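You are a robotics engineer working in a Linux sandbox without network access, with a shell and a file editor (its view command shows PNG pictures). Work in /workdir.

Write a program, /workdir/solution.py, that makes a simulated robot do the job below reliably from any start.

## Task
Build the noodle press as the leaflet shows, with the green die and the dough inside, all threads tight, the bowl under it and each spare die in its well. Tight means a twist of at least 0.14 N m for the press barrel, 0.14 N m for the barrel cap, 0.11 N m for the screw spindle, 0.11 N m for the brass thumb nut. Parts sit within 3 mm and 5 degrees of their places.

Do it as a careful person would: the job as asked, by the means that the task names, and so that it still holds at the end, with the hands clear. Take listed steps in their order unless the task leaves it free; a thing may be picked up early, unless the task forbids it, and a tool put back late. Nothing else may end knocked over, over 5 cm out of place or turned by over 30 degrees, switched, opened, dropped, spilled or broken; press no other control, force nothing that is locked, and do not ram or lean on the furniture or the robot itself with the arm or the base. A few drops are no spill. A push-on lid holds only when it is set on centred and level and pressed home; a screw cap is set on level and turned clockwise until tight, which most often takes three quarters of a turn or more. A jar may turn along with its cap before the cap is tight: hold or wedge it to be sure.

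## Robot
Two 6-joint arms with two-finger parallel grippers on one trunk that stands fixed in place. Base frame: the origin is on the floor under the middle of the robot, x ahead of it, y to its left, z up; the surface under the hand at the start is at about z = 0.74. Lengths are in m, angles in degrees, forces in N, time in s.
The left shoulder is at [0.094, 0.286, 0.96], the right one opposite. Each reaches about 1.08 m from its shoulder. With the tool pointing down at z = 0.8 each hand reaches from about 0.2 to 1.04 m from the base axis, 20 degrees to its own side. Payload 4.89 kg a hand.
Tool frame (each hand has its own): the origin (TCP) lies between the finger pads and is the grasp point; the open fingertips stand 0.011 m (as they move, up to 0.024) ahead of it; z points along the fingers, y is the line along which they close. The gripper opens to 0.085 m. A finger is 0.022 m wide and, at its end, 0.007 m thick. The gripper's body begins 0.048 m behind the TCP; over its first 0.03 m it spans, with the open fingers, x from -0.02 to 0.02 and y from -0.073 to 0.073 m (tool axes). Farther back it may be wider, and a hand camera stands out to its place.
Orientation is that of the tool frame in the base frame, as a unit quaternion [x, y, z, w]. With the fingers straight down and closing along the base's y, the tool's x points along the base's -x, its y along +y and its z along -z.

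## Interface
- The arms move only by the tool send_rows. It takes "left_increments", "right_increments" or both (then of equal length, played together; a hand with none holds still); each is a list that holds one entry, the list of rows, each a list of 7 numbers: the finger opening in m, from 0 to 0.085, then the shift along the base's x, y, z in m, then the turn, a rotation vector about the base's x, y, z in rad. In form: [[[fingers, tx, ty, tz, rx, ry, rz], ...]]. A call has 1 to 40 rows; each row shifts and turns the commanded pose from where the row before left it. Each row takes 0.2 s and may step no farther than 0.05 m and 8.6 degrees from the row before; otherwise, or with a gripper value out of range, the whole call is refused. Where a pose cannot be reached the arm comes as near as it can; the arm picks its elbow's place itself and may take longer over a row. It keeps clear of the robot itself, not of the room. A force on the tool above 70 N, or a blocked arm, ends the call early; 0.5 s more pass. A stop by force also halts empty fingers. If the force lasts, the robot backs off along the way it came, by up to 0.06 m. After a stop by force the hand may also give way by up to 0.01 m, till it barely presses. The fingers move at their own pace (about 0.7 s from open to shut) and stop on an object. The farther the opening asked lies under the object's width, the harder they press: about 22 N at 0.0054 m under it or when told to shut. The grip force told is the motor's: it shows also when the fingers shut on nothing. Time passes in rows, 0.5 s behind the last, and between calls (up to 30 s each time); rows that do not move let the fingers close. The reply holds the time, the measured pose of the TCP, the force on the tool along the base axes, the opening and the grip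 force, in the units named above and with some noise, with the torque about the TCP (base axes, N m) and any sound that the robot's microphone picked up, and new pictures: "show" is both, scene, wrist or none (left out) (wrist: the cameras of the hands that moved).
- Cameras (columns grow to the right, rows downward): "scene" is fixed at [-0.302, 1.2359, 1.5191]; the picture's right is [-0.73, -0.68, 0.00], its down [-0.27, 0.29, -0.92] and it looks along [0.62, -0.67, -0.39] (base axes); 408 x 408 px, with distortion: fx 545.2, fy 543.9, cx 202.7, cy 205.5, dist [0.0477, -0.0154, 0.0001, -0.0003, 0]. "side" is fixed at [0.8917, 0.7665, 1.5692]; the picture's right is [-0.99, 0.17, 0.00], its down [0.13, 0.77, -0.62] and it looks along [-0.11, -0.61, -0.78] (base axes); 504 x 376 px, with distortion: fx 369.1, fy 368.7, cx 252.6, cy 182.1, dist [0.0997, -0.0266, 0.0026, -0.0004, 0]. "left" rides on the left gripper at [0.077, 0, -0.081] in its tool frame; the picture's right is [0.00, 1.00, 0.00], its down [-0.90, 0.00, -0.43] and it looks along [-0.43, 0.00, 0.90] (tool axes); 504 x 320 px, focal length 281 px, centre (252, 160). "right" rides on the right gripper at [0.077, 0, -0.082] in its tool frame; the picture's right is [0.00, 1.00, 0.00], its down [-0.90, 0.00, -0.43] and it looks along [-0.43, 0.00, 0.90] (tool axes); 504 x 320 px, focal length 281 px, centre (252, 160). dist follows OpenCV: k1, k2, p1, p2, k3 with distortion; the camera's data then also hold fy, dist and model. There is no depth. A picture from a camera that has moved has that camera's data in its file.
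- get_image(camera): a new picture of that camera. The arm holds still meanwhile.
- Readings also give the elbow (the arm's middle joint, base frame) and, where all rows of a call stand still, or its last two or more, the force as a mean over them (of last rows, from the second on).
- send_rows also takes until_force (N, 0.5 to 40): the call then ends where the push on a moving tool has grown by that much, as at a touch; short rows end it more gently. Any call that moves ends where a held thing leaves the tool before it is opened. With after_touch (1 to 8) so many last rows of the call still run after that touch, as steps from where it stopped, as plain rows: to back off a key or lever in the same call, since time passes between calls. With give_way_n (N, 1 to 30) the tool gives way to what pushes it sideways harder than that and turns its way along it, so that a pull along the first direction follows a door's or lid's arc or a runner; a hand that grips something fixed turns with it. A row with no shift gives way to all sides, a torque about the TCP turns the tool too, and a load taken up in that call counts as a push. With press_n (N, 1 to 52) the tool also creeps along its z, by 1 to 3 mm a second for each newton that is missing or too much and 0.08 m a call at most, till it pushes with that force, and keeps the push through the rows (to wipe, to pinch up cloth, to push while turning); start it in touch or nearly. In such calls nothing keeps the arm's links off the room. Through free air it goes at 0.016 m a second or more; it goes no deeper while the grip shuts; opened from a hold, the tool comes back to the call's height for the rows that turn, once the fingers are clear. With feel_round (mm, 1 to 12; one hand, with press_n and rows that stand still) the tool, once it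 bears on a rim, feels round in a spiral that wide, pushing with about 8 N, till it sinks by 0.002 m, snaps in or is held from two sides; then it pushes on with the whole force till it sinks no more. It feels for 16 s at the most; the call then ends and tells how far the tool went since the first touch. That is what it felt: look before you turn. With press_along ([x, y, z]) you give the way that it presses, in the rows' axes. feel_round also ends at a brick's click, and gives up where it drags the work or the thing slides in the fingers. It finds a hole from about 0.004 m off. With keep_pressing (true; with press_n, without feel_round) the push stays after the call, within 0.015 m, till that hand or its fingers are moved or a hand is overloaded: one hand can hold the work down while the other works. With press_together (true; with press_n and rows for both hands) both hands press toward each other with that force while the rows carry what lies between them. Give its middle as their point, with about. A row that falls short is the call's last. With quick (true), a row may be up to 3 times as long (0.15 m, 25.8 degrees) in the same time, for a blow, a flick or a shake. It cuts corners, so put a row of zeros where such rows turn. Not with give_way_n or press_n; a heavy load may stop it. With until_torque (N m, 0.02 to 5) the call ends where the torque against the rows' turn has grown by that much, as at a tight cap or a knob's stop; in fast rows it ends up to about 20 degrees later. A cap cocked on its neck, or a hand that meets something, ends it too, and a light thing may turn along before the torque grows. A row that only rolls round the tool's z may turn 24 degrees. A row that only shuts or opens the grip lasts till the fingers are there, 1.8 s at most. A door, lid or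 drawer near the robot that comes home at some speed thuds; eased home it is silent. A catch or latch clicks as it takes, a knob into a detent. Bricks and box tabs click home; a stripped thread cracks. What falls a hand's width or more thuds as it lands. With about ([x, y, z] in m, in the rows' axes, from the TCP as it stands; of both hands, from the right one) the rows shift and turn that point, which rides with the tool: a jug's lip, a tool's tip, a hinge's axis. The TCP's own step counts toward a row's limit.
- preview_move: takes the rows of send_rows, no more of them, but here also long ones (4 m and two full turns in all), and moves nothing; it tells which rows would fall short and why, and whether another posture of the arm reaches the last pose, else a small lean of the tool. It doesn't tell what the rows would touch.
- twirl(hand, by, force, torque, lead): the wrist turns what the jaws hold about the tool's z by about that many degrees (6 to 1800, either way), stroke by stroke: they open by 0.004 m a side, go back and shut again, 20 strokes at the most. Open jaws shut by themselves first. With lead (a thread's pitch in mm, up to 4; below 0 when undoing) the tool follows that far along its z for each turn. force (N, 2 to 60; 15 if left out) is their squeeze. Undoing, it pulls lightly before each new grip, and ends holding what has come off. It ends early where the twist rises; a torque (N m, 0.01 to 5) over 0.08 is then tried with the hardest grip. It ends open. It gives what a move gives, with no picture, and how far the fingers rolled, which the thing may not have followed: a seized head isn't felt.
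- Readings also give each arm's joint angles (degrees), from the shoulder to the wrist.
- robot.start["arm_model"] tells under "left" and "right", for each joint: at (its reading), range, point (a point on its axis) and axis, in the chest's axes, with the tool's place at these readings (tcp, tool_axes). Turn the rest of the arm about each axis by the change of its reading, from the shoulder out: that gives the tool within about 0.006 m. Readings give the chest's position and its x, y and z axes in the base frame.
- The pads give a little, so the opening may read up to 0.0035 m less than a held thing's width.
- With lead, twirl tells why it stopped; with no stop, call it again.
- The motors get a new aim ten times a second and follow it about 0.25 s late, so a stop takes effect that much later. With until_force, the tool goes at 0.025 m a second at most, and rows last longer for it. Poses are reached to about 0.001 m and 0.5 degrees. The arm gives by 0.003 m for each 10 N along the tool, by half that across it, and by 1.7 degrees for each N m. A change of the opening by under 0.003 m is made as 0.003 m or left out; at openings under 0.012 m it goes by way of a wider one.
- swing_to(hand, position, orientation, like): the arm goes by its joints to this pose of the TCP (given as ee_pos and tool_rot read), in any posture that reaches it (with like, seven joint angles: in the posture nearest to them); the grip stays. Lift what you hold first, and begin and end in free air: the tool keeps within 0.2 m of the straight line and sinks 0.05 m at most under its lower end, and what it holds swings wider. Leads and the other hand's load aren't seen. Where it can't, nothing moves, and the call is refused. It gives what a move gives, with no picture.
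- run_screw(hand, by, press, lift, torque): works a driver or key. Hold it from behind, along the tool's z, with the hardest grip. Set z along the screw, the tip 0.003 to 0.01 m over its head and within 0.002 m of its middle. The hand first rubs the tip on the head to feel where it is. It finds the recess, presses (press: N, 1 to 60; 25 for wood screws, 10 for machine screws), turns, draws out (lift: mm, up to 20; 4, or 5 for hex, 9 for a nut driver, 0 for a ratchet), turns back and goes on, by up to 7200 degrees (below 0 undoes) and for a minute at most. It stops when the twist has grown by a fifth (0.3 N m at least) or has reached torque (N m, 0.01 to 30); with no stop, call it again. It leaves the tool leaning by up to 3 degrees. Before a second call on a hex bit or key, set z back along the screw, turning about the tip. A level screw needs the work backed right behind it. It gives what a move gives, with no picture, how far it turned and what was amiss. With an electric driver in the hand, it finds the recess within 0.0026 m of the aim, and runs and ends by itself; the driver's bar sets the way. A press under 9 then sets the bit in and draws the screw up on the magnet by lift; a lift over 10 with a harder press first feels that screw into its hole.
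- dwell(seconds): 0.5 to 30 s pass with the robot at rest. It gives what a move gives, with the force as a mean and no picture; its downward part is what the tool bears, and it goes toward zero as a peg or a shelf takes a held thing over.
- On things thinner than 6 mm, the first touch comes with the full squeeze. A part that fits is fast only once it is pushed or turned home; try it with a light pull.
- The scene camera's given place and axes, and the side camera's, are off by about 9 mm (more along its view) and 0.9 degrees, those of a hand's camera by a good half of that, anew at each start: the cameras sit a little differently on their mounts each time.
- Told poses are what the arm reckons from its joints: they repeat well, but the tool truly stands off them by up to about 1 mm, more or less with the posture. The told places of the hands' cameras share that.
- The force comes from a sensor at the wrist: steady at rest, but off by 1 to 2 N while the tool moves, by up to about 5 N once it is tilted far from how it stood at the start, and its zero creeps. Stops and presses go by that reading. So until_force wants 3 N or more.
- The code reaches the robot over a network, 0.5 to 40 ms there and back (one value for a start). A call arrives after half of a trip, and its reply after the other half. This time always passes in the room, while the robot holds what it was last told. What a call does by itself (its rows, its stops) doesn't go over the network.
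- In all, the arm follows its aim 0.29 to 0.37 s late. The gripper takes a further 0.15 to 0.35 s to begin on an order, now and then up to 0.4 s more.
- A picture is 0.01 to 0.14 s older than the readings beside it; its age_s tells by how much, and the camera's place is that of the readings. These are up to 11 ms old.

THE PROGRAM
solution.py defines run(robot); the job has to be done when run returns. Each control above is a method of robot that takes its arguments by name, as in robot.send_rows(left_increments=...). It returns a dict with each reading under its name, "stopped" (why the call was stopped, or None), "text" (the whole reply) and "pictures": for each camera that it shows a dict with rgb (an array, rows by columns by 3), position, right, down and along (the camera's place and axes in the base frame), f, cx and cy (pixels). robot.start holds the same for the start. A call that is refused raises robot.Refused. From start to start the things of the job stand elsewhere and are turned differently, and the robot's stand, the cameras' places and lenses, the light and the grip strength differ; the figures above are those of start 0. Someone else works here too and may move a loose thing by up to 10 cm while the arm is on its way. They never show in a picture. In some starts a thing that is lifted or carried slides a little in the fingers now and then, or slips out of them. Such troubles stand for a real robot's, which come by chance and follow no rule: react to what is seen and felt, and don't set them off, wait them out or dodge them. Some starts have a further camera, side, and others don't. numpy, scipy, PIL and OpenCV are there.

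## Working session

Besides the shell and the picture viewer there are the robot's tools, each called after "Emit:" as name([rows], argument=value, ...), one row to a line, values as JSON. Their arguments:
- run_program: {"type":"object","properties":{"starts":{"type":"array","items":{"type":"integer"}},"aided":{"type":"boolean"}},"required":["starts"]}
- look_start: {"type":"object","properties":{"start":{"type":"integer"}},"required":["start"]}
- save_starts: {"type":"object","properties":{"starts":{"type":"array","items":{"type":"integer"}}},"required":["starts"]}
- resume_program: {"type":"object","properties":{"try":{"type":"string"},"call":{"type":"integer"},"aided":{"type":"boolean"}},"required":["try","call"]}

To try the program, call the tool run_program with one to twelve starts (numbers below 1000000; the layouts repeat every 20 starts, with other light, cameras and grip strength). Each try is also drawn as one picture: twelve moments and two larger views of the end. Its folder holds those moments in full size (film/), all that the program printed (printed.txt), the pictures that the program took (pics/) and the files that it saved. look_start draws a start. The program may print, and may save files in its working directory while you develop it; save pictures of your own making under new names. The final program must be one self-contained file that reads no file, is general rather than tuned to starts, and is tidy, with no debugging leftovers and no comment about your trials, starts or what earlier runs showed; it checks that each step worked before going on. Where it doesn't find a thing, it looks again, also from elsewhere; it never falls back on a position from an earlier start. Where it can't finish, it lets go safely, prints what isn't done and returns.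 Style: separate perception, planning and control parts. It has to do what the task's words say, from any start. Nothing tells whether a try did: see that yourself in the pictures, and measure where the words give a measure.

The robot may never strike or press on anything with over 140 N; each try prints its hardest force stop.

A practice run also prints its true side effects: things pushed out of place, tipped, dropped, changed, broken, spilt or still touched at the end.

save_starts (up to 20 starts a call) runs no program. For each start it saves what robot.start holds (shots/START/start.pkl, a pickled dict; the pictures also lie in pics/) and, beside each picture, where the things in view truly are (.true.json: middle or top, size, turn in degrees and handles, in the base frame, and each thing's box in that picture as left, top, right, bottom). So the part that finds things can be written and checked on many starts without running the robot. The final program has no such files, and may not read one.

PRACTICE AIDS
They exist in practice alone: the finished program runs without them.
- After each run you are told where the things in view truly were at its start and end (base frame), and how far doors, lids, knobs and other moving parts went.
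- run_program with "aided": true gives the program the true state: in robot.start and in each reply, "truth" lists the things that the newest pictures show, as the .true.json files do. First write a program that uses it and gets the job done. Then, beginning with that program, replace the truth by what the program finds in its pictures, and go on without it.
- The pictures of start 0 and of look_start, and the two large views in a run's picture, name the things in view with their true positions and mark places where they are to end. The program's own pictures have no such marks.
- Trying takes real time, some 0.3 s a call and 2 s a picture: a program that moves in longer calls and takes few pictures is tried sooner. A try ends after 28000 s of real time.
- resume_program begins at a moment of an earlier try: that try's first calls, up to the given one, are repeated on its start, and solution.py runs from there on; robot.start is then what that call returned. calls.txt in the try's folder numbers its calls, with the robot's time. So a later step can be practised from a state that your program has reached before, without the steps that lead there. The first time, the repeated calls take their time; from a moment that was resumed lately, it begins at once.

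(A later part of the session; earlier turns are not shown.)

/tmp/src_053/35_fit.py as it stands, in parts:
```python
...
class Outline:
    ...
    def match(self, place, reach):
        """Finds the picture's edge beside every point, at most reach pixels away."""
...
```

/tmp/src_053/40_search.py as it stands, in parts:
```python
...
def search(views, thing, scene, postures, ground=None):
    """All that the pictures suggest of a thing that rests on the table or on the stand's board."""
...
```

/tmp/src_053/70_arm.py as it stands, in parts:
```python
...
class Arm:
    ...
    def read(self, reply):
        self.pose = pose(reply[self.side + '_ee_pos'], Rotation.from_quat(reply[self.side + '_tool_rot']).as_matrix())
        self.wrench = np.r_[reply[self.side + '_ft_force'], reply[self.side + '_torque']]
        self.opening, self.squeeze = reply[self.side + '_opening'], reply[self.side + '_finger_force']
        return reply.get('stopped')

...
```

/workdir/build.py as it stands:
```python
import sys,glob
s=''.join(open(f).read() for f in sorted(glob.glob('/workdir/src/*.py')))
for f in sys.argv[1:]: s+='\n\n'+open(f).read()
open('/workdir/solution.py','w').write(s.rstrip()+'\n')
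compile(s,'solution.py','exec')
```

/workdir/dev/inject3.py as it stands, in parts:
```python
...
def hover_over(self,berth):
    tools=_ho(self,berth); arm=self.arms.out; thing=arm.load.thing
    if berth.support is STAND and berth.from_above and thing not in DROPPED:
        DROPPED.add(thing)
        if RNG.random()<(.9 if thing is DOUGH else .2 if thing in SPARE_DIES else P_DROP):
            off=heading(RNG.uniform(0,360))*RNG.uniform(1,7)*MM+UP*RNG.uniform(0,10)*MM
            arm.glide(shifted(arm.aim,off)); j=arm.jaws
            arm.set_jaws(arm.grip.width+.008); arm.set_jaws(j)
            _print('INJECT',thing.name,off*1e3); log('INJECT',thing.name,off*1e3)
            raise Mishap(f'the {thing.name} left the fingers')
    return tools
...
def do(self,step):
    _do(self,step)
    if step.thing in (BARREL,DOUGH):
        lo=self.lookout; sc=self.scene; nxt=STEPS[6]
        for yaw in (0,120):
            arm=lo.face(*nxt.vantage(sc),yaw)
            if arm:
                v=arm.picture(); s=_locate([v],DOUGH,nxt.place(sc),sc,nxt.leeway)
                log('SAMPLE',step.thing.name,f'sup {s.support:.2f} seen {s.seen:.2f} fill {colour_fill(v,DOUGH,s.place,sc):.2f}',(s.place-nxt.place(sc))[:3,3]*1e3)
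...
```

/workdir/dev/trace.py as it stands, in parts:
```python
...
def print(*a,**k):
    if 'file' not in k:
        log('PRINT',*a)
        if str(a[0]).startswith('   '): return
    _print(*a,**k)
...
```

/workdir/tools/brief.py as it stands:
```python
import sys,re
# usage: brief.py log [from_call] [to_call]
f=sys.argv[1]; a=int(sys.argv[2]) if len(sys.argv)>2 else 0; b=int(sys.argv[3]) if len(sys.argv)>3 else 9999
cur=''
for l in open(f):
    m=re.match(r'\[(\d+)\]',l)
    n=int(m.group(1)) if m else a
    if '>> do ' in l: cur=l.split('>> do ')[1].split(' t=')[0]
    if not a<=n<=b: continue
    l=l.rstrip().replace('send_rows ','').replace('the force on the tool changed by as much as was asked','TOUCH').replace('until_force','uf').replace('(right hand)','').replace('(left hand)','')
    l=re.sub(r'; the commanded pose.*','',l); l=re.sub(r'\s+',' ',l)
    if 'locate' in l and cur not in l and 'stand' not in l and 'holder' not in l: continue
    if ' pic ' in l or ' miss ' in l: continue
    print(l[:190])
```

```bash
cd /workdir; grep -H "examine" runs/054_*/log.txt | sed 's/runs.054_start//; s/.log.txt://; s/  */ /g' | cut -c1-130 | awk '!(NR>1 && $3==p3 && $1~/^24[78]/ && ++n>6){print} {p3=$3}' | head -50
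```

```text
241[267] examine cap score 0.07 [675.9 101.5 896.1] err[ 24.3 -350.9 155.7] tilt 14/0
241[306] examine cap score 0.69 [655.3 453.8 739.9] err[ 0.3 0.8 -0.1] tilt 0/0
241[378] examine spindle score 0.04 [ 650.2 121.4 1010.9] err[-24.5 410.3 233. ] tilt 123/82
241[417] examine spindle score 0.62 [ 723.2 -343.2 745.5] err[-0.2 0.3 -1.1] tilt 82/82
242[77] examine orange die score 0.69 [ 836.2 -341.4 739.9] err[ 1.2 0.6 -0.1] tilt 0/0
242[271] examine dough score 0.80 [814.3 62.7 911.3] err[ 1.4 -0.2 0.3] tilt 31/31
242[305] examine dough score 0.80 [814.8 63.1 910.2] err[1. 0.3 0.8] tilt 27/26
242[400] examine cap score 0.04 [819.6 59.1 898.7] err[-249.8 -69.7 157.9] tilt 19/180
242[410] examine cap score 0.17 [1074.5 129.5 750.2] err[ 0.6 0.5 10.2] tilt 0/180
242[420] examine cap score 0.26 [1074.9 128.9 768. ] err[ 0.9 -0.1 0. ] tilt 180/180
242[452] examine cap score 0.00 [481.2 706.9 770.7] err[-592.8 565. 11.2] tilt 113/180
242[492] examine cap score 0.14 [815.3 57.7 906.5] err[-245.4 -67.3 154.1] tilt 83/180
243[125] examine bowl score 0.78 [335.7 93.5 740.1] err[-1.3 0.5 0.1] tilt 0/0
243[280] examine piston score 0.69 [474.2 346. 740. ] err[-0.8 1. 0. ] tilt 0/0
244[111] examine white die score 0.80 [ 734. -351.3 740. ] err[-0. -1.3 -0. ] tilt 0/0
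244[257] examine piston score 0.73 [727.1 48.4 740.2] err[-0.9 0.4 0.2] tilt 0/0
244[278] examine piston score 0.73 [728.4 46.5 740. ] err[ 0.4 -0.5 0. ] tilt 0/0
245[273] examine dough score 0.78 [760.4 114.9 913.5] err[ 0.8 -1.3 0.1] tilt 38/34
246[74] examine orange die score 0.72 [ 703.3 -309.8 740. ] err[ 0.3 1.2 -0. ] tilt 0/0
247[321] examine dough score 0.82 [657.2 -65.5 912.6] err[ 0.5 -0.8 -0.6] tilt 37/37
247[370] examine dough score 0.81 [657.9 -63.2 913. ] err[ 1. 0.9 -0.4] tilt 38/36
247[574] examine thumb nut score 0.00 [ 663.7 -69.1 1005.3] err[13.6 21.9 -4.7] tilt 179/133
247[648] examine thumb nut score 0.00 [ 663.7 -69.1 1005.4] err[13.5 22. -4.6] tilt 179/133
247[663] examine thumb nut score 0.00 [ 663.6 -69. 1005.5] err[13.4 21.9 -4.5] tilt 179/133
247[737] examine thumb nut score 0.00 [ 663.6 -68.9 1005.5] err[13.6 22. -4.5] tilt 179/133
247[752] examine thumb nut score 0.00 [ 663.9 -69. 1005. ] err[13.5 22. -5. ] tilt 177/133
247[823] examine thumb nut score 0.00 [ 663.6 -68.8 1005.5] err[13.4 22.1 -4.5] tilt 179/133
248[232] examine dough score 0.75 [781. 43.6 910.6] err[ 0.1 0.5 -0. ] tilt 29/29
248[316] examine piston score 0.33 [781.8 37.6 926.1] err[ 1. -4.2 -9. ] tilt 160/62
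```

```bash
cd /workdir; python3 tools/brief.py runs/054_start245/log.txt 273 305 | cut -c1-150; python3 tools/brief.py runs/054_start247/log.txt 321 372 | grep -v "{} 1 \|locate stand" | cut -c1-150 | head -32
```

```text
[273] examine dough score 0.78 [760.4 114.9 913.5] err[ 0.8 -1.3 0.1] tilt 38/34
[274] left {} 33 [788.1 177.1 261.1] F [0.9 0.2 0.1] open 45.5 0.0
[275] locate stand sup 0.73 seen 0.56 moved [ 0.1 0.4 -0. ] 0.0° err[ 1.1 -0.8 -0. ] tilt 0/0
[275] locate dough sup 0.88 seen 1.00 moved [-0.5 0.2 0. ] 5.6° err[ 0.3 -1.1 0.1] tilt 38/34
[275] >> take dough t=559
[276] left {} 6 [783.8 157.9 236.2] F [0.5 0. 0.7] open 45.5 0.0
[277] left {'uf': 5.0} 10 [774.3 143.1 213.2] F [1.6 0.9 0. ] open 45.5 0.1
[278] left {} 5 [774.3 143.2 213.2] F [1.5 0.7 0.1] open 38.3 0.0
[279] left {} 5 [774.2 143.3 213.3] F [0.9 1.2 0.4] open 33.6 0.3
[280] left {} 1 [774.2 143.3 213.3] F [1.2 1.1 0.3] open 33.6 0.8
[281] left {} 1 [774.2 143.3 213.3] F [1.1 1.2 0.5] open 33.6 0.2
[282] left {} 1 [774.2 143.3 213.3] F [1.1 0.9 0.4] open 33.6 0.2
[283] left {} 1 [774.2 143.3 213.3] F [1. 1.1 0.4] open 33.6 0.0
[284] left {} 1 [774.2 143.3 213.3] F [1.1 1.3 0.3] open 33.6 0.3
[285] left {} 5 [774.2 143.3 213.4] F [ 1.6 0.7 -0.2] open 37.7 0.2
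[286] left {} 5 [774.1 143.5 213.5] F [1.2 0.9 0.9] open 33.9 0.6
[287] left {} 1 [774.1 143.4 213.5] F [1.5 0.8 0.7] open 33.6 0.9
[288] left {} 1 [774.1 143.4 213.5] F [1. 0.9 0.7] open 33.6 0.3
[289] left {} 1 [774.1 143.4 213.5] F [1.1 0.6 0.9] open 33.6 0.2
[290] left {} 1 [774.1 143.4 213.5] F [1. 0.6 0.7] open 33.6 0.5
[291] left {} 1 [774.1 143.4 213.5] F [1.3 0.6 0.7] open 33.6 0.5
[293] left {'uf': 7.0} 7 [774.6 142.6 232.7] F [1. 0. 0.2] open 33.9 0.0
[293] >> hover_over t=583
[294] left {} 21 [763.8 122.9 253.4] F [ 0.4 -0.1 1.3] open 33.6 0.1
[295] left {'uf': 8.0} 2 [763.6 123.3 245.4] F [0.6 0.2 1. ] open 33.6 0.0
[296] left {} 2 [763.8 123.3 245.5] F [0.6 0.4 1.1] open 33.6 0.1
[297] locate stand sup 0.73 seen 0.62 moved [ 0.1 0.2 -0. ] 0.0° err[ 1.1 -1. -0. ] tilt 0/0
[297] imprint None L0 -0.08
[297] PRINT Trouble: the dough left the fingers
[297] >> recover t=587
[298] imprint None L0 -0.08
[299] left {} 5 [763.7 123.3 245.5] F [0.8 0.1 1.4] open 45.5 0.2
[299] >> do dough t=588
[299] >> find stand t=588
[300] left {} 12 [793. 104.9 253.2] F [ 0.5 -1. 0.7] open 45.5 0.1
[301] search stand score 0.66 [762.9 88.1 739.9] err[ 0.9 -0.9 -0.1] tilt 0/0
[301] >> find dough t=591
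[301] >> sees_home dough t=591
[302] locate stand sup 0.72 seen 0.65 moved [ 0. -0. -0.] 0.0° err[ 1. -0.9 -0. ] tilt 0/0
[302] locate dough sup 0.79 seen 0.53 moved [-1.2 -1.6 8.7] 0.0° err[ 1.2 -2.5 8.7] tilt 0/0
[302] >> sees_home dough t=592
[303] locate stand sup 0.71 seen 0.65 moved [ 0. 0. -0.] 0.0° err[ 1. -0.9 -0. ] tilt 0/0
[303] locate dough sup 0.78 seen 0.53 moved [-1.2 -1.5 8.8] 0.0° err[ 1.3 -2.5 8.7] tilt 0/0
[304] left {} 4 [792.6 141.3 263.3] F [ 0.6 -0.8 0.4] open 45.5 0.1
[305] SAMPLE dough sup 0.94 seen 1.00 fill 0.99 [-1.2 -0. 11.6]
[321] examine dough score 0.82 [657.2 -65.5 912.6] err[ 0.5 -0.8 -0.6] tilt 37/37
[322] left {} 23 [350. 549.7 300. ] F [ 0.2 -0.6 -0.1] open 45.1 0.0
[323] right {} 17 [ 711.4 -104.1 261.1] F [-1.2 -1.2 -1.2] open 46.1 0.1
[324] locate dough sup 0.83 seen 1.00 moved [ 0.4 1.3 -0. ] 1.7° err[ 0.9 0.5 -0.6] tilt 37/37
[324] >> take dough t=651
[325] right {} 6 [697.7 -90.8 236.7] F [-0.3 -1.5 -0.9] open 46.1 0.1
[326] right {'uf': 5.0} 10 [682. -81.7 212.4] F [-0.3 -1.1 -1.4] open 46.1 0.1
[327] right {} 5 [682. -81.6 212.4] F [-0.4 -1.1 -1.5] open 37.9 0.1
[328] right {} 5 [682. -81.7 212.5] F [-0.6 -1.1 -1.1] open 33.1 0.0
[334] right {} 5 [682. -81.7 212.5] F [-0.5 -1.2 -1.1] open 37.9 0.0
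[335] right {} 5 [682. -81.7 212.5] F [-0.5 -1.4 -1. ] open 33.1 0.1
[341] right {} 5 [682. -81.7 212.5] F [-0.2 -1. -1.1] open 38.4 0.0
[342] right {} 5 [682. -81.7 212.5] F [-0.4 -1.6 -0.8] open 33.1 0.1
[349] right {'uf': 7.0} 7 [682. -81.6 232.9] F [-0.8 -0.6 -1.5] open 33.1 0.1
[349] >> hover_over t=677
[350] right {} 18 [663.2 -70.1 252.8] F [-0.1 -0.5 -0.8] open 33.1 0.0
[351] right {'uf': 8.0} 2 [664.1 -70.8 243.7] F [-0.6 -0.4 0.3] open 33.1 0.0
[352] right {} 2 [664. -70.8 243.8] F [-0.7 -0.7 0.1] open 33.1 0.1
[353] locate spindle holder sup 0.93 seen 0.84 moved [-0.7 0.3 -0. ] 0.1° err[ 1.1 0.8 -0.2] tilt 0/0
[353] imprint None L0 0.05
[353] PRINT Trouble: the dough left the fingers
[353] >> recover t=681
[354] imprint None L0 0.06
[355] right {} 5 [664. -70.8 243.8] F [-0.5 -0.4 -0.2] open 45.1 0.0
[355] >> do dough t=683
[355] >> find stand t=683
[356] right {} 13 [712.8 -29.2 253.2] F [-0.6 0.1 -1.5] open 45.1 0.0
[357] search stand score 0.63 [698. -60.5 739.9] err[ 1. 0.5 -0.1] tilt 0/0
[357] >> find dough t=687
[357] >> sees_home dough t=687
[358] locate dough sup 0.40 seen 0.83 moved [-0. -1.2 13.7] 0.0° err[ -3. 1.9 -46.3] tilt 0/36
[359] right {} 12 [696.5 -58.1 264. ] F [-0.4 0.1 -2. ] open 45.1 0.1
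```

```bash
cd /workdir; sed -i 's/(.9 if thing is DOUGH else .2 if thing in SPARE_DIES else P_DROP)/(.8 if thing in (GREEN_DIE,PISTON) else .4 if thing in SPARE_DIES else .4)/; s/if step.thing in (BARREL,DOUGH):/if False:/' dev/inject3.py; python3 build.py dev/trace.py dev/inject3.py
```

```text
(no output)
```

Emit:
run_program(starts=[249,250,251,252,253,254,255,256], aided=true)

```text
start 249: the program ran to its end; ended at 2888 s after 1115 calls; force stops 0; side effects: np head on the floor; picture: runs/055_start249/film.png
truly, at the start (base frame, m): noodle press stand middle [0.787, -0.122, 0.79], turned -91.0 degrees; enamel bowl middle [0.67, 0.22, 0.762], turned -90.0 degrees; green noodle die middle [0.702, -0.336, 0.746], turned -109.0 degrees; white noodle die middle [0.624, -0.315, 0.746], turned -101.0 degrees; orange noodle die middle [0.854, -0.35, 0.746], turned 85.0 degrees; blue noodle die middle [0.574, 0.032, 0.746], turned 90.0 degrees; rice dough middle [0.641, 0.037, 0.761], turned 17.0 degrees; brass piston middle [0.551, 0.304, 0.754], turned -173.0 degrees; red hand wheel middle [0.625, -0.457, 0.746], turned 55.0 degrees; press barrel middle [0.958, 0.085, 0.767], turned 145.0 degrees; barrel cap middle [0.551, 0.186, 0.754], turned 105.0 degrees; screw spindle middle [0.575, -0.112, 0.752], turned -28.0 degrees; brass thumb nut middle [0.648, -0.072, 0.749], turned 79.0 degrees; spindle holder middle [0.635, -0.24, 0.755], turned -90.0 degrees; green saucer middle [0.77, 0.3, 0.743], turned -90.0 degrees
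truly, at the end (base frame, m): noodle press stand middle [0.786, -0.122, 0.79], turned -91.0 degrees; enamel bowl middle [0.787, -0.087, 0.782], turned -137.0 degrees; green noodle die middle [0.787, -0.088, 0.843], turned -80.0 degrees; white noodle die middle [0.723, -0.219, 0.762], turned -102.0 degrees; orange noodle die middle [0.784, -0.219, 0.762], turned 140.0 degrees; blue noodle die middle [0.843, -0.221, 0.762], turned 38.0 degrees; rice dough middle [0.787, -0.088, 0.87], turned 17.0 degrees; brass piston middle [0.787, -0.087, 0.905], turned -174.0 degrees; red hand wheel middle [0.625, -0.457, 0.746], turned 55.0 degrees; press barrel middle [0.787, -0.087, 0.875], turned 135.0 degrees; barrel cap middle [-2.702, 8.06, 0.014], turned -69.0 degrees; screw spindle middle [0.575, -0.112, 0.752], turned -28.0 degrees; brass thumb nut middle [0.648, -0.072, 0.749], turned 79.0 degrees
INJECT orange die [-0.1 -5.   3.6]
Trouble: the orange die left the fingers
INJECT white die [-1.3  0.8  2.2]
Trouble: the white die left the fingers
INJECT green die [-6.   1.8  1.4]
Trouble: the green die left the fingers
INJECT piston [ 0.6 -1.5  1.1]
Trouble: the piston left the fingers
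INJECT cap [ 0.2 -2.   3.3]
Trouble: the cap left the fingers
Trouble: the cap is nowhere to be seen
Trouble: the cap is nowhere to be seen
Trouble: the cap is nowhere to be seen
Trouble: the cap is nowhere to be seen
Trouble: the cap is nowhere to be seen
Trouble: the cap is nowhere to be seen
Trouble: the cap is nowhere to be seen
Trouble: the cap is nowhere to be seen
istance, slant, yaw))]
            ~~~~~~~~~~~^^^^^^^^^^^^^^^^
  File "solution.py", line 2495, in picture
    v=_picture(arm,**k); sc=arm.space.scene
  File "solution.py", line 1636, in picture
    picture = self.call('get_image', camera=self.side)['pictures'][self.side]
              ~~~~~~~~~^^^^^^^^^^^^^^^^^^^^^^^^^^^^^^^
  File "solution.py", line 1630, in call
    return getattr(self.robot, control)(**arguments)
           ~~~~~~~~~~~~~~~~~~~~~~~~~~~~^^^^^^^^^^^^^
  File "solution.py", line 2451, in f
    TRUTH.clear(); TRUTH.update({NAMES[t['name']]:t for t in r.get('truth',[])}); log('pic',k['camera'])
                                 ~~~~~^^^^^^^^^^^
KeyError: 'folded teal t-shirt'

Giving up: 'folded teal t-shirt'
Not done: cap, spindle, wheel, thumb nut
calls 1115 s 2266

start 250: the program ran to its end; ended at 3806 s after 1406 calls; force stops 0; side effects: none; picture: runs/055_start250/film.png
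truly, at the start (base frame, m): noodle press stand middle [0.694, 0.009, 0.79], turned -98.0 degrees; enamel bowl middle [0.448, 0.287, 0.762], turned 17.0 degrees; green noodle die middle [0.336, -0.277, 0.746], turned -178.0 degrees; white noodle die middle [0.538, -0.059, 0.746], turned -110.0 degrees; orange noodle die middle [0.678, -0.322, 0.746], turned 68.0 degrees; blue noodle die middle [0.405, -0.068, 0.746], turned 162.0 degrees; rice dough middle [0.64, 0.426, 0.761], turned -7.0 degrees; brass piston middle [0.508, 0.132, 0.754], turned 145.0 degrees; red hand wheel middle [0.531, -0.412, 0.746], turned 104.0 degrees; press barrel middle [0.613, 0.25, 0.767], turned 17.0 degrees; barrel cap middle [0.728, 0.215, 0.754], turned -61.0 degrees; screw spindle middle [0.532, 0.004, 0.752], turned 157.0 degrees; brass thumb nut middle [0.409, 0.071, 0.749], turned -80.0 degrees; green saucer middle [0.67, 0.35, 0.743], turned -90.0 degrees; spindle holder middle [0.535, -0.19, 0.755], turned -90.0 degrees
truly, at the end (base frame, m): noodle press stand middle [0.693, 0.009, 0.79], turned -99.0 degrees; enamel bowl middle [0.699, 0.045, 0.782], turned 37.0 degrees; green noodle die middle [0.698, 0.045, 0.843], turned -162.0 degrees; white noodle die middle [0.619, -0.078, 0.762], turned -178.0 degrees; orange noodle die middle [0.679, -0.087, 0.762], turned 134.0 degrees; blue noodle die middle [0.738, -0.095, 0.762], turned 86.0 degrees; rice dough middle [0.698, 0.045, 0.87], turned -5.0 degrees; brass piston middle [0.699, 0.044, 0.905], turned 158.0 degrees; red hand wheel middle [0.699, 0.044, 0.994], turned -124.0 degrees; press barrel middle [0.699, 0.044, 0.875], turned -84.0 degrees; barrel cap middle [0.699, 0.044, 0.923], turned -76.0 degrees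; screw spindle middle [0.699, 0.044, 0.967], turned -39.0 degrees; brass thumb nut middle [0.722, 0.05, 1.001], turned -166.0 degrees
INJECT orange die [-0.4  2.4  3.9]
Trouble: the orange die left the fingers
Trouble: the blue die left the fingers
INJECT dough [3.2 3.  8. ]
Trouble: the dough left the fingers
Trouble: the cap slid in the fingers
Trouble: the cap slid in the fingers
Trouble: the cap left the fingers
INJECT cap [1.1 1.9 6. ]
Trouble: the cap left the fingers
INJECT thumb nut [ 5.4 -0.6  2.2]
Trouble: the thumb nut left the fingers
Trouble: the thumb nut is nowhere to be seen
Trouble: the thumb nut is nowhere to be seen
Trouble: the thumb nut is nowhere to be seen
Trouble: the thumb nut is nowhere to be seen
Trouble: the thumb nut is nowhere to be seen
Trouble: the thumb nut is nowhere to be seen
Trouble: the thumb nut is nowhere to be seen
Trouble: the thumb nut is nowhere to be seen
Trouble: the thumb nut is nowhere to be seen
Trouble: the thumb nut is nowhere to be seen
Trouble: the thumb nut is nowhere to be seen
Giving up: the trouble persists
Not done: thumb nut
calls 1406 s 2702

start 251: the program ran to its end; ended at 3630 s after 1353 calls; force stops 0; side effects: none; picture: runs/055_start251/film.png
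truly, at the start (base frame, m): noodle press stand middle [0.695, -0.109, 0.79], turned -85.0 degrees; enamel bowl middle [0.473, 0.265, 0.762], turned 155.0 degrees; green noodle die middle [0.478, -0.471, 0.746], turned 135.0 degrees; white noodle die middle [0.464, -0.218, 0.746], turned -58.0 degrees; orange noodle die middle [0.773, -0.296, 0.746], turned -108.0 degrees; blue noodle die middle [0.672, -0.336, 0.746], turned 110.0 degrees; rice dough middle [0.597, 0.249, 0.761], turned -99.0 degrees; brass piston middle [0.544, -0.014, 0.754], turned 66.0 degrees; red hand wheel middle [0.622, -0.477, 0.746], turned -163.0 degrees; press barrel middle [0.846, 0.167, 0.767], turned 100.0 degrees; barrel cap middle [0.484, 0.084, 0.754], turned 72.0 degrees; screw spindle middle [0.546, -0.167, 0.752], turned -46.0 degrees; brass thumb nut middle [0.433, -0.075, 0.749], turned -84.0 degrees; green saucer middle [0.67, 0.2, 0.743], turned -90.0 degrees; spindle holder middle [0.535, -0.34, 0.755], turned -90.0 degrees
truly, at the end (base frame, m): noodle press stand middle [0.695, -0.109, 0.79], turned -86.0 degrees; enamel bowl middle [0.693, -0.074, 0.782], turned 69.0 degrees; green noodle die middle [0.692, -0.074, 0.843], turned 140.0 degrees; white noodle die middle [0.643, -0.211, 0.762], turned -60.0 degrees; orange noodle die middle [0.701, -0.206, 0.762], turned -164.0 degrees; blue noodle die middle [0.761, -0.203, 0.762], turned 115.0 degrees; rice dough middle [0.693, -0.075, 0.87], turned -76.0 degrees; brass piston middle [0.692, -0.075, 0.905], turned 80.0 degrees; red hand wheel middle [0.692, -0.074, 0.994], turned -70.0 degrees; press barrel middle [0.692, -0.074, 0.875], turned -99.0 degrees; barrel cap middle [0.692, -0.074, 0.923], turned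 165.0 degrees; screw spindle middle [0.692, -0.074, 0.967], turned -73.0 degrees; brass thumb nut middle [0.714, -0.085, 1.001], turned 87.0 degrees; spindle holder middle [0.535, -0.34, 0.755], turned -90.0 degrees
INJECT white die [-1.9 -0.4  0.4]
Trouble: the white die left the fingers
Trouble: the bowl slid in the fingers
INJECT dough [ 5.5 -0.4  9.5]
Trouble: the dough left the fingers
INJECT piston [ 0.5 -5.   1.5]
Trouble: the piston left the fingers
INJECT spindle [ 0.2 -2.1  3. ]
Trouble: the spindle left the fingers
INJECT thumb nut [2.8 0.5 3.5]
Trouble: the thumb nut left the fingers
Trouble: the thumb nut is nowhere to be seen
Trouble: the thumb nut is nowhere to be seen
Trouble: the thumb nut is nowhere to be seen
Trouble: the thumb nut is nowhere to be seen
Trouble: the thumb nut is nowhere to be seen
Trouble: the thumb nut is nowhere to be seen
Trouble: the thumb nut is nowhere to be seen
Trouble: the thumb nut is nowhere to be seen
Trouble: the thumb nut is nowhere to be seen
Trouble: the thumb nut is nowhere to be seen
Trouble: the thumb nut is nowhere to be seen
Giving up: the trouble persists
Not done: thumb nut
calls 1353 s 2500

start 252: the program ran to its end; ended at 3846 s after 1328 calls; force stops 0; side effects: none; picture: runs/055_start252/film.png
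truly, at the start (base frame, m): noodle press stand middle [0.719, -0.091, 0.79], turned -86.0 degrees; enamel bowl middle [0.469, -0.015, 0.762], turned -14.0 degrees; green noodle die middle [0.473, -0.126, 0.746], turned -25.0 degrees; white noodle die middle [0.793, -0.47, 0.746], turned -147.0 degrees; orange noodle die middle [0.766, -0.279, 0.746], turned 135.0 degrees; blue noodle die middle [0.56, -0.392, 0.746], turned 155.0 degrees; rice dough middle [0.615, 0.325, 0.761], turned -109.0 degrees; brass piston middle [0.605, 0.135, 0.754], turned -3.0 degrees; red hand wheel middle [0.43, -0.389, 0.746], turned 134.0 degrees; press barrel middle [0.894, 0.124, 0.767], turned -129.0 degrees; barrel cap middle [0.491, 0.166, 0.754], turned -28.0 degrees; screw spindle middle [0.414, -0.242, 0.752], turned -161.0 degrees; brass thumb nut middle [0.698, 0.114, 0.749], turned 45.0 degrees; spindle holder middle [0.585, -0.29, 0.755], turned -90.0 degrees; green saucer middle [0.72, 0.25, 0.743], turned -90.0 degrees; leaflet middle [0.996, -0.201, 0.873], turned -84.0 degrees
truly, at the end (base frame, m): noodle press stand middle [0.718, -0.09, 0.79], turned -87.0 degrees; enamel bowl middle [0.717, -0.055, 0.782], turned -72.0 degrees; green noodle die middle [0.716, -0.055, 0.843], turned -22.0 degrees; white noodle die middle [0.664, -0.191, 0.762], turned -115.0 degrees; orange noodle die middle [0.724, -0.188, 0.762], turned -161.0 degrees; blue noodle die middle [0.784, -0.185, 0.762], turned 151.0 degrees; rice dough middle [0.717, -0.055, 0.87], turned -103.0 degrees; brass piston middle [0.717, -0.055, 0.905], turned 5.0 degrees; red hand wheel middle [0.716, -0.055, 0.995], turned -114.0 degrees; press barrel middle [0.716, -0.055, 0.875], turned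 153.0 degrees; barrel cap middle [0.716, -0.055, 0.923], turned 156.0 degrees; screw spindle middle [0.716, -0.055, 0.967], turned -114.0 degrees; brass thumb nut middle [0.681, -0.053, 1.006], turned 25.0 degrees
INJECT blue die [2.  3.  1.6]
Trouble: the blue die left the fingers
INJECT white die [-5.6  0.2  0.5]
Trouble: the white die left the fingers
Trouble: the cap slid in the fingers
INJECT wheel [-3.  -2.7  8.6]
Trouble: the wheel left the fingers
Trouble: the thumb nut left the fingers
Trouble: the thumb nut left the fingers
INJECT thumb nut [-5.5  1.7  1. ]
Trouble: the thumb nut left the fingers
Trouble: the thumb nut is nowhere to be seen
Trouble: the thumb nut is nowhere to be seen
Trouble: the thumb nut is nowhere to be seen
Trouble: the thumb nut is nowhere to be seen
Trouble: the thumb nut is nowhere to be seen
Trouble: the thumb nut is nowhere to be seen
Trouble: the thumb nut is nowhere to be seen
Trouble: the thumb nut is nowhere to be seen
Trouble: the thumb nut is nowhere to be seen
Giving up: the trouble persists
Not done: thumb nut
calls 1328 s 2709

start 253: the program ran to its end; ended at 1652 s after 608 calls; force stops 0; side effects: none; picture: runs/055_start253/film.png
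truly, at the start (base frame, m): noodle press stand middle [0.701, -0.045, 0.79], turned -88.0 degrees; enamel bowl middle [0.401, 0.165, 0.762], turned -25.0 degrees; green noodle die middle [0.829, -0.311, 0.746], turned -166.0 degrees; white noodle die middle [0.819, -0.241, 0.746], turned 65.0 degrees; orange noodle die middle [0.853, 0.002, 0.746], turned 168.0 degrees; blue noodle die middle [0.421, -0.12, 0.746], turned 135.0 degrees; rice dough middle [0.914, 0.203, 0.761], turned 99.0 degrees; brass piston middle [0.821, 0.138, 0.754], turned -107.0 degrees; red hand wheel middle [0.583, -0.483, 0.746], turned -32.0 degrees; press barrel middle [0.94, 0.087, 0.767], turned 161.0 degrees; barrel cap middle [0.547, -0.038, 0.754], turned 26.0 degrees; screw spindle middle [0.523, -0.143, 0.752], turned 80.0 degrees; brass thumb nut middle [0.735, -0.342, 0.749], turned -49.0 degrees; spindle holder middle [0.585, -0.29, 0.755], turned -90.0 degrees; leaflet middle [0.98, -0.3, 0.873], turned -89.0 degrees; green saucer middle [0.72, 0.25, 0.743], turned -90.0 degrees
truly, at the end (base frame, m): noodle press stand middle [0.701, -0.045, 0.79], turned -88.0 degrees; enamel bowl middle [0.7, -0.009, 0.782], turned 22.0 degrees; green noodle die middle [0.7, -0.01, 0.843], turned -143.0 degrees; white noodle die middle [0.643, -0.144, 0.762], turned 97.0 degrees; orange noodle die middle [0.704, -0.143, 0.762], turned -146.0 degrees; blue noodle die middle [0.763, -0.14, 0.762], turned 85.0 degrees; rice dough middle [0.7, -0.008, 0.87], turned 98.0 degrees; brass piston middle [0.696, -0.011, 0.912], turned -98.0 degrees; red hand wheel middle [0.583, -0.483, 0.746], turned -32.0 degrees; press barrel middle [0.7, -0.01, 0.875], turned 91.0 degrees; barrel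 cap middle [0.547, -0.038, 0.754], turned 26.0 degrees; screw spindle middle [0.523, -0.143, 0.752], turned 80.0 degrees; brass thumb nut middle [0.735, -0.342, 0.749], turned -49.0 degrees
INJECT orange die [1.  5.6 9.1]
Trouble: the orange die left the fingers
INJECT blue die [1.5 0.4 3.3]
Trouble: the blue die left the fingers
INJECT green die [6.  0.5 0.4]
Trouble: the green die left the fingers
INJECT barrel [-1.3  3.2  8. ]
Trouble: the barrel left the fingers
INJECT dough [2.4 0.1 4.1]
Trouble: the dough left the fingers
INJECT piston [4.  3.  0.3]
Trouble: the piston left the fingers
Trouble: the fingers missed the piston
Trouble: the fingers missed the piston
Trouble: the fingers missed the piston
Trouble: the fingers missed the piston
Trouble: the fingers missed the piston
Trouble: the fingers missed the piston
Trouble: the fingers missed the piston
Trouble: the fingers missed the piston
Trouble: the fingers missed the piston
Trouble: the fingers missed the piston
Trouble: the fingers missed the piston
Giving up: the trouble persists
Not done: piston, cap, spindle, wheel, thumb nut
calls 608 s 1198

start 254: the program ran to its end; ended at 3585 s after 1318 calls; force stops 0; side effects: none; picture: runs/055_start254/film.png
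truly, at the start (base frame, m): noodle press stand middle [0.77, -0.12, 0.79], turned -90.0 degrees; enamel bowl middle [0.506, 0.086, 0.762], turned -66.0 degrees; green noodle die middle [0.508, -0.348, 0.746], turned -104.0 degrees; white noodle die middle [0.736, -0.355, 0.746], turned 104.0 degrees; orange noodle die middle [0.806, -0.338, 0.746], turned 36.0 degrees; blue noodle die middle [0.554, -0.217, 0.746], turned -126.0 degrees; rice dough middle [0.865, 0.236, 0.761], turned -170.0 degrees; brass piston middle [1.011, 0.115, 0.754], turned -61.0 degrees; red hand wheel middle [0.675, -0.504, 0.746], turned -175.0 degrees; press barrel middle [0.758, 0.359, 0.767], turned -74.0 degrees; barrel cap middle [0.733, 0.082, 0.754], turned -30.0 degrees; screw spindle middle [0.572, -0.138, 0.752], turned -73.0 degrees; brass thumb nut middle [0.629, -0.228, 0.749], turned -17.0 degrees; green saucer middle [0.77, 0.2, 0.743], turned -90.0 degrees; spindle holder middle [0.635, -0.34, 0.755], turned -90.0 degrees
truly, at the end (base frame, m): noodle press stand middle [0.77, -0.12, 0.79], turned -91.0 degrees; enamel bowl middle [0.771, -0.084, 0.782], turned -97.0 degrees; green noodle die middle [0.77, -0.086, 0.843], turned -109.0 degrees; white noodle die middle [0.709, -0.217, 0.762], turned 101.0 degrees; orange noodle die middle [0.769, -0.218, 0.762], turned 95.0 degrees; blue noodle die middle [0.829, -0.22, 0.762], turned -164.0 degrees; rice dough middle [0.771, -0.084, 0.87], turned -172.0 degrees; brass piston middle [0.771, -0.085, 0.905], turned -60.0 degrees; red hand wheel middle [0.77, -0.085, 0.994], turned -11.0 degrees; press barrel middle [0.77, -0.085, 0.875], turned -77.0 degrees; barrel cap middle [0.77, -0.085, 0.923], turned 55.0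 degrees; screw spindle middle [0.77, -0.085, 0.967], turned 75.0 degrees; brass thumb nut middle [0.791, -0.072, 1.001], turned 160.0 degrees
INJECT blue die [-1.   2.4  7.3]
Trouble: the blue die left the fingers
INJECT white die [2.5 2.5 7.9]
Trouble: the white die left the fingers
INJECT green die [0.8 4.3 1.4]
Trouble: the green die left the fingers
INJECT dough [1.1 0.5 8.1]
Trouble: the dough left the fingers
INJECT thumb nut [1.4 6.  5. ]
Trouble: the thumb nut left the fingers
Trouble: the thumb nut is nowhere to be seen
Trouble: the thumb nut is nowhere to be seen
Trouble: the thumb nut is nowhere to be seen
Trouble: the thumb nut is nowhere to be seen
Trouble: the thumb nut is nowhere to be seen
Trouble: the thumb nut is nowhere to be seen
Trouble: the thumb nut is nowhere to be seen
Trouble: the thumb nut is nowhere to be seen
Trouble: the thumb nut is nowhere to be seen
Trouble: the thumb nut is nowhere to be seen
Trouble: the thumb nut is nowhere to be seen
Giving up: the trouble persists
Not done: thumb nut
calls 1318 s 2485

start 255: the program ran to its end; ended at 1718 s after 518 calls; force stops 0; side effects: none; picture: runs/055_start255/film.png
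truly, at the start (base frame, m): noodle press stand middle [0.81, 0.012, 0.79], turned 90.0 degrees; enamel bowl middle [0.664, 0.235, 0.762], turned -93.0 degrees; green noodle die middle [0.822, -0.376, 0.746], turned 149.0 degrees; white noodle die middle [0.503, 0.008, 0.746], turned 170.0 degrees; orange noodle die middle [0.767, -0.249, 0.746], turned 82.0 degrees; blue noodle die middle [0.6, -0.145, 0.746], turned 164.0 degrees; rice dough middle [0.704, 0.381, 0.761], turned 151.0 degrees; brass piston middle [0.633, 0.042, 0.754], turned 74.0 degrees; red hand wheel middle [0.609, -0.448, 0.746], turned 151.0 degrees; press barrel middle [0.884, 0.202, 0.767], turned -160.0 degrees; barrel cap middle [0.547, 0.205, 0.754], turned 156.0 degrees; screw spindle middle [0.677, -0.052, 0.752], turned -6.0 degrees; brass thumb nut middle [0.565, 0.002, 0.749], turned -50.0 degrees; spindle holder middle [0.635, -0.24, 0.755], turned -90.0 degrees; green saucer middle [0.77, 0.3, 0.743], turned -90.0 degrees
truly, at the end (base frame, m): noodle press stand middle [0.81, 0.012, 0.79], turned 90.0 degrees; enamel bowl middle [0.809, -0.022, 0.782], turned -74.0 degrees; green noodle die middle [0.809, -0.023, 0.843], turned 137.0 degrees; white noodle die middle [0.867, 0.109, 0.764], turned -147.0 degrees; orange noodle die middle [0.81, 0.11, 0.762], turned 66.0 degrees; blue noodle die middle [0.75, 0.11, 0.762], turned 132.0 degrees; rice dough middle [0.809, -0.022, 0.87], turned 149.0 degrees; brass piston middle [0.81, -0.022, 0.905], turned 65.0 degrees; red hand wheel middle [0.81, -0.023, 0.994], turned -128.0 degrees; press barrel middle [0.81, -0.023, 0.875], turned 59.0 degrees; barrel cap middle [0.81, -0.023, 0.923], turned -121.0 degrees; screw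 spindle middle [0.81, -0.023, 0.967], turned -132.0 degrees; brass thumb nut middle [0.81, -0.023, 1.009], turned 41.0 degrees
INJECT blue die [3.1 3.2 6.6]
Trouble: the blue die left the fingers
INJECT white die [-5.7 -1.8  3. ]
Trouble: the white die left the fingers
INJECT green die [ 6.5 -0.5  1.4]
Trouble: the green die left the fingers
INJECT barrel [2.6 0.7 8.2]
Trouble: the barrel left the fingers
INJECT piston [ 1.4 -0.7  4. ]
Trouble: the piston left the fingers
INJECT spindle [1.9 1.3 8.3]
Trouble: the spindle left the fingers
The noodle press is built.
calls 518 s 1530

start 256: the program ran to its end; ended at 2282 s after 740 calls; force stops 0; side effects: none; picture: runs/055_start256/film.png
truly, at the start (base frame, m): noodle press stand middle [0.77, -0.07, 0.79], turned -90.0 degrees; enamel bowl middle [0.57, 0.259, 0.762], turned 88.0 degrees; green noodle die middle [0.524, -0.38, 0.746], turned 56.0 degrees; white noodle die middle [0.796, -0.34, 0.746], turned 51.0 degrees; orange noodle die middle [0.721, -0.269, 0.746], turned 13.0 degrees; blue noodle die middle [0.731, -0.44, 0.746], turned 178.0 degrees; rice dough middle [0.763, 0.373, 0.761], turned -127.0 degrees; brass piston middle [0.888, 0.141, 0.754], turned -111.0 degrees; red hand wheel middle [0.658, -0.559, 0.746], turned -34.0 degrees; press barrel middle [0.742, 0.136, 0.767], turned 86.0 degrees; barrel cap middle [0.591, -0.074, 0.754], turned 144.0 degrees; screw spindle middle [0.583, -0.19, 0.752], turned 126.0 degrees; brass thumb nut middle [0.869, -0.328, 0.749], turned -158.0 degrees; green saucer middle [0.77, 0.25, 0.743], turned -90.0 degrees; spindle holder middle [0.635, -0.29, 0.755], turned -90.0 degrees
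truly, at the end (base frame, m): noodle press stand middle [0.77, -0.069, 0.79], turned -90.0 degrees; enamel bowl middle [0.771, -0.034, 0.782], turned 115.0 degrees; green noodle die middle [0.771, -0.035, 0.843], turned 48.0 degrees; white noodle die middle [0.71, -0.167, 0.762], turned 58.0 degrees; orange noodle die middle [0.77, -0.167, 0.762], turned 70.0 degrees; blue noodle die middle [0.83, -0.168, 0.762], turned 177.0 degrees; rice dough middle [0.771, -0.035, 0.87], turned 66.0 degrees; brass piston middle [0.77, -0.035, 0.905], turned -88.0 degrees; red hand wheel middle [0.77, -0.034, 0.994], turned 72.0 degrees; press barrel middle [0.77, -0.034, 0.875], turned 67.0 degrees; barrel cap middle [0.77, -0.034, 0.923], turned -126.0 degrees; screw spindle middle [0.77, -0.034, 0.967], turned -104.0 degrees; brass thumb nut middle [0.77, -0.034, 1.009], turned -88.0 degrees
INJECT orange die [-1.4 -1.   6.8]
Trouble: the orange die left the fingers
INJECT white die [-4.7  1.6  5.9]
Trouble: the white die left the fingers
INJECT green die [0.1 3.9 5.3]
Trouble: the green die left the fingers
INJECT barrel [0.2 6.1 8.2]
Trouble: the barrel left the fingers
INJECT piston [-5.5  1.5  9.4]
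Trouble: the piston left the fingers
INJECT spindle [1.1 1.5 5.3]
Trouble: the spindle left the fingers
INJECT wheel [-0.4  4.6  2.2]
Trouble: the wheel left the fingers
Trouble: the fingers missed the wheel
Trouble: the stand is nowhere to be seen
Trouble: the stand is nowhere to be seen
Trouble: the stand is nowhere to be seen
Trouble: there is no way to bring the wheel to its place
The noodle press is built.
calls 740 s 1924
```

```bash
cd /workdir; cat > /tmp/t5.py <<'E'
import glob,re,numpy as np
n=0; ev=[]
for f in sorted(glob.glob('/workdir/runs/0*/log.txt')):
    run=int(f.split('/')[-2][:3])
    if run<23: continue
    L=open(f).read().split('\n')
    if not any('>> do thumb nut' in l for l in L) and not any('Giving up' in l for l in L): continue
    n+=1
    for i,l in enumerate(L):
        m=re.search(r'PRINT Trouble: the (.*) left the fingers',l)
        if not m or any('INJECT' in x for x in L[max(0,i-4):i]): continue
        j=max(k for k in range(i) if '>> take' in L[k] or '>> regrip' in L[k] or k==0)
        P=[]
        for x in L[j:i]:
            mm=re.match(r'\[\d+\] send_rows \w+ (\{.*?\}) (\d+) \[(.*?)\]',x)
            if mm: P.append((np.array(list(map(float,mm[3].split()))),int(mm[2]),mm[1]))
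        if len(P)<3: continue
        o=P[2][0]; e=P[-1][0]
        ev.append((f.split('/')[-2],m[1],round(np.linalg.norm((e-o)[:2])),round(e[2]-o[2]),P[-1][1],P[-1][2][:22]))
print(n,len(ev))
for e in ev: print(*e)
E
python3 /tmp/t5.py
```

```text
99 66
028_start144 white die 229 125 26 {}
028_start144 cap 1 201 22 {}
028_start144 spindle 1 19 7 {'until_force': 7.0}
028_start149 blue die 1 110 26 {}
028_start149 wheel 24 298 32 {}
028_start149 wheel 0 185 32 {}
030_start157 bowl 4 124 19 {}
030_start157 piston 0 17 7 {'until_force': 7.0}
030_start157 cap 355 208 20 {}
030_start158 spindle 3 213 23 {}
030_start159 cap 273 136 12 {}
030_start160 white die 181 125 21 {}
030_start160 barrel 95 78 15 {}
030_start161 thumb nut 422 297 24 {}
031_start157 white die 178 103 19 {}
031_start157 dough 0 117 20 {}
031_start160 orange die 0 104 23 {}
031_start160 blue die 7 124 23 {}
031_start161 barrel 0 28 7 {'until_force': 7.0}
031_start162 wheel 10 66 19 {}
035_start183 wheel 83 298 39 {}
035_start183 wheel 248 298 36 {}
036_start189 white die 148 125 20 {}
036_start191 cap 1 108 25 {}
036_start191 wheel 136 297 37 {}
036_start191 wheel 86 298 33 {}
036_start192 green die 190 124 17 {}
036_start192 thumb nut 0 18 7 {'until_force': 7.0}
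038_start208 wheel 0 17 7 {'until_force': 7.0}
038_start208 wheel 22 298 33 {}
046_start213 bowl 78 125 21 {}
046_start215 orange die 0 118 25 {}
046_start215 orange die 0 114 25 {}
046_start215 barrel 342 168 18 {}
046_start216 thumb nut 1 249 27 {}
047_start215 blue die 294 123 23 {}
047_start215 wheel 407 298 32 {}
047_start218 piston 0 18 7 {'until_force': 7.0}
047_start218 piston 0 179 24 {}
047_start219 dough 281 194 2 {}
047_start220 bowl 1 104 19 {}
047_start220 green die 184 125 19 {}
047_start220 piston 8 124 24 {}
047_start220 thumb nut 0 288 27 {}
047_start227 wheel 219 298 30 {}
053_start228 wheel 0 147 33 {}
053_start233 bowl 14 124 21 {}
053_start235 white die 1 117 26 {}
053_start238 barrel 0 138 33 {}
053_start238 barrel 11 147 33 {}
053_start238 dough 287 193 2 {}
053_start239 piston 0 16 7 {'until_force': 7.0}
053_start239 piston 0 142 26 {}
053_start239 thumb nut 0 18 7 {'until_force': 7.0}
054_start242 dough 235 -145 2 {}
054_start243 bowl 0 95 21 {}
054_start243 piston 1 114 28 {}
054_start244 dough 495 194 2 {}
054_start244 piston 314 206 29 {}
054_start244 piston 0 102 19 {}
054_start245 dough 23 32 2 {}
054_start247 dough 21 31 2 {}
055_start250 blue die 21 124 25 {}
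055_start250 cap 0 133 26 {}
055_start252 thumb nut 0 109 28 {}
055_start252 thumb nut 0 95 27 {}
```

```bash
cd /workdir; python3 tools/brief.py runs/055_start256/log.txt | grep -A900 "INJECT wheel" | grep -v "^\[[0-9]*\] \(left\|right\) " | cut -c1-150 | head -64; python3 tools/brief.py runs/055_start255/log.txt | grep -A30 "INJECT white" | grep -v "^\[[0-9]*\] \(left\|right\) " | cut -c1-150 | head -16
```

```text
[434] INJECT wheel [-0.4 4.6 2.2]
[434] PRINT Trouble: the wheel left the fingers
[434] >> recover t=1105
[435] >> do wheel t=1106
[435] >> find wheel t=1106
[435] >> finds_about wheel t=1106
[441] examine wheel score 0.65 [769.9 -34.5 997.9] err[ 0. 0.7 -0.2] tilt 7/7
[441] >> sees_home wheel t=1131
[442] locate stand sup 0.73 seen 0.39 moved [0.1 0.1 0. ] 0.0° err[0.5 1.1 0.1] tilt 0/0
[442] locate wheel sup 0.67 seen 1.00 moved [-1.2 -0.1 12.5] 11.1° err[-0.8 2.1 2.3] tilt 0/7
[444] locate stand sup 0.75 seen 0.41 moved [ 0.2 0. -0. ] 0.0° err[0.7 1.1 0.1] tilt 0/0
[444] locate wheel sup 0.63 seen 0.92 moved [ 0.5 -1.9 7. ] 10.7° err[ 1.1 0.2 -3.3] tilt 0/7
[446] locate stand sup 0.72 seen 0.36 moved [-0.5 0.1 0. ] 0.1° err[0.1 1.2 0.1] tilt 0/0
[446] locate wheel sup 0.64 seen 0.93 moved [-0.9 -2.1 8.9] 12.9° err[-0.7 0.2 -1.3] tilt 0/7
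[448] locate stand sup 0.73 seen 0.29 moved [ 0.1 -0.3 0. ] 0.0° err[0.2 1. 0.1] tilt 0/0
[448] locate wheel sup 0.69 seen 0.96 moved [ 0. -0.1 13.7] 11.6° err[0.3 1.9 3.5] tilt 0/7
[450] locate wheel sup 0.67 seen 0.99 moved [-1.7 -3.7 0. ] 0.7° err[-1.4 -1.8 3.5] tilt 0/7
[452] locate wheel sup 0.68 seen 0.98 moved [-0.1 -0.1 0. ] 0.1° err[-1.5 -1.9 3.5] tilt 0/7
[452] >> take wheel t=1153
[457] PRINT Trouble: the fingers missed the wheel
[457] >> recover t=1160
[457] >> do wheel t=1160
[457] >> find stand t=1160
[459] search stand score 0.26 [770.4 -69.1 739.9] err[ 0.4 0.9 -0.1] tilt 0/0
[461] search stand score 0.27 [770.5 -69.4 739.8] err[ 0.5 0.6 -0.2] tilt 0/0
[486] search wheel score 0.00
[486] search stand score 0.34 [770.4 -69.3 740.1] err[0.4 0.7 0.1] tilt 0/0
[511] search wheel score 0.02 [ 788. -105.7 740. ] err[ 17. -70.7 -248. ] tilt 0/0
[511] search stand score 0.39 [770.4 -69.1 740.4] err[0.4 0.9 0.4] tilt 0/0
[511] search stand score 0.39 [770.4 -69.1 740.4] err[0.4 0.9 0.4] tilt 0/0
[511] PRINT Trouble: the stand is nowhere to be seen
[511] >> recover t=1284
[511] >> do wheel t=1284
[511] >> find stand t=1284
[513] search stand score 0.31 [770.7 -68.9 740.1] err[0.7 1.1 0.1] tilt 0/0
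[515] search stand score 0.31 [770.5 -69.2 740.1] err[0.5 0.8 0.1] tilt 0/0
[540] search wheel score 0.02 [779.7 -84.1 740. ] err[ 8.7 -50.1 -251. ] tilt 0/16
[540] search stand score 0.32 [770.3 -69.2 740.3] err[ 0.3 -0.2 0.3] tilt 0/0
[565] search wheel score 0.03 [766.8 -84.2 740. ] err[ -4.2 -50.2 -251. ] tilt 0/16
[565] search stand score 0.32 [770.3 -69.2 740.3] err[ 0.3 -0.2 0.3] tilt 0/0
[565] search stand score 0.32 [770.3 -69.2 740.3] err[ 0.3 -0.2 0.3] tilt 0/0
[565] PRINT Trouble: the stand is nowhere to be seen
[565] >> recover t=1433
[565] >> do wheel t=1433
[565] >> find stand t=1433
[567] search stand score 0.28 [770.1 -68.8 740. ] err[0.1 0.2 0. ] tilt 0/0
[569] search stand score 0.29 [769.8 -68.9 740.2] err[-0.2 0.1 0.2] tilt 0/0
[594] search wheel score 0.00
[594] search stand score 0.37 [769.8 -68.8 740.4] err[-0.2 0.2 0.4] tilt 0/0
[619] search wheel score 0.00
[619] search stand score 0.36 [770.1 -69.2 740.2] err[ 0.1 -0.2 0.2] tilt 0/0
[619] search stand score 0.36 [770.1 -69.2 740.2] err[ 0.1 -0.2 0.2] tilt 0/0
[619] PRINT Trouble: the stand is nowhere to be seen
[619] >> recover t=1553
[619] >> do wheel t=1553
[619] >> find stand t=1553
[621] search stand score 0.29 [770.2 -68.8 740.1] err[0.2 0.2 0.1] tilt 0/0
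[623] search stand score 0.29 [770.2 -69.1 740. ] err[ 0.2 -0.1 -0. ] tilt 0/0
[648] search wheel score 0.02 [767.8 -84.3 740. ] err[ -2.2 -50.3 -251. ] tilt 0/16
[648] search stand score 0.40 [769.8 -68.7 740.5] err[-0.2 0.3 0.5] tilt 0/0
[673] search wheel score 0.03 [755.2 47. 739.9] err[ -14.8 81. -251.1] tilt 0/16
[673] search stand score 0.40 [770. -68.6 740.4] err[-0. 0.4 0.4] tilt 0/0
[673] >> find wheel t=1669
[673] >> finds_about wheel t=1669
[131] INJECT white die [-5.7 -1.8 3. ]
[131] PRINT Trouble: the white die left the fingers
[131] >> recover t=252
[132] >> do white die t=253
[132] >> find white die t=253
[132] >> finds_about white die t=253
[138] examine white die score 0.63 [867.7 111.2 759.8] err[0.7 2.2 1.8] tilt 0/7
[138] >> sees_home white die t=265
[139] locate stand sup 0.66 seen 0.35 moved [-0.1 -0.2 0. ] 0.1° err[ 0.2 1.5 -0. ] tilt 0/0
[139] locate white die sup 0.58 seen 0.84 moved [-4.2 -2.6 0. ] 0.0° err[-1.1 0. -2. ] tilt 0/7
[141] locate stand sup 0.64 seen 0.31 moved [0.3 0.2 0. ] 0.0° err[ 0.5 1.8 -0. ] tilt 0/0
[141] locate white die sup 0.79 seen 0.85 moved [-2.1 -0.8 0. ] 0.0° err[ 1.2 2. -2. ] tilt 0/7
[141] >> do bowl t=270
[144] locate bowl sup 0.88 seen 0.92 moved [ 0.7 -1.1 0. ] 0.0° err[-0.7 1.2 0.2] tilt 0/0
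[144] >> take bowl t=285
[149] >> hover_over t=291
```

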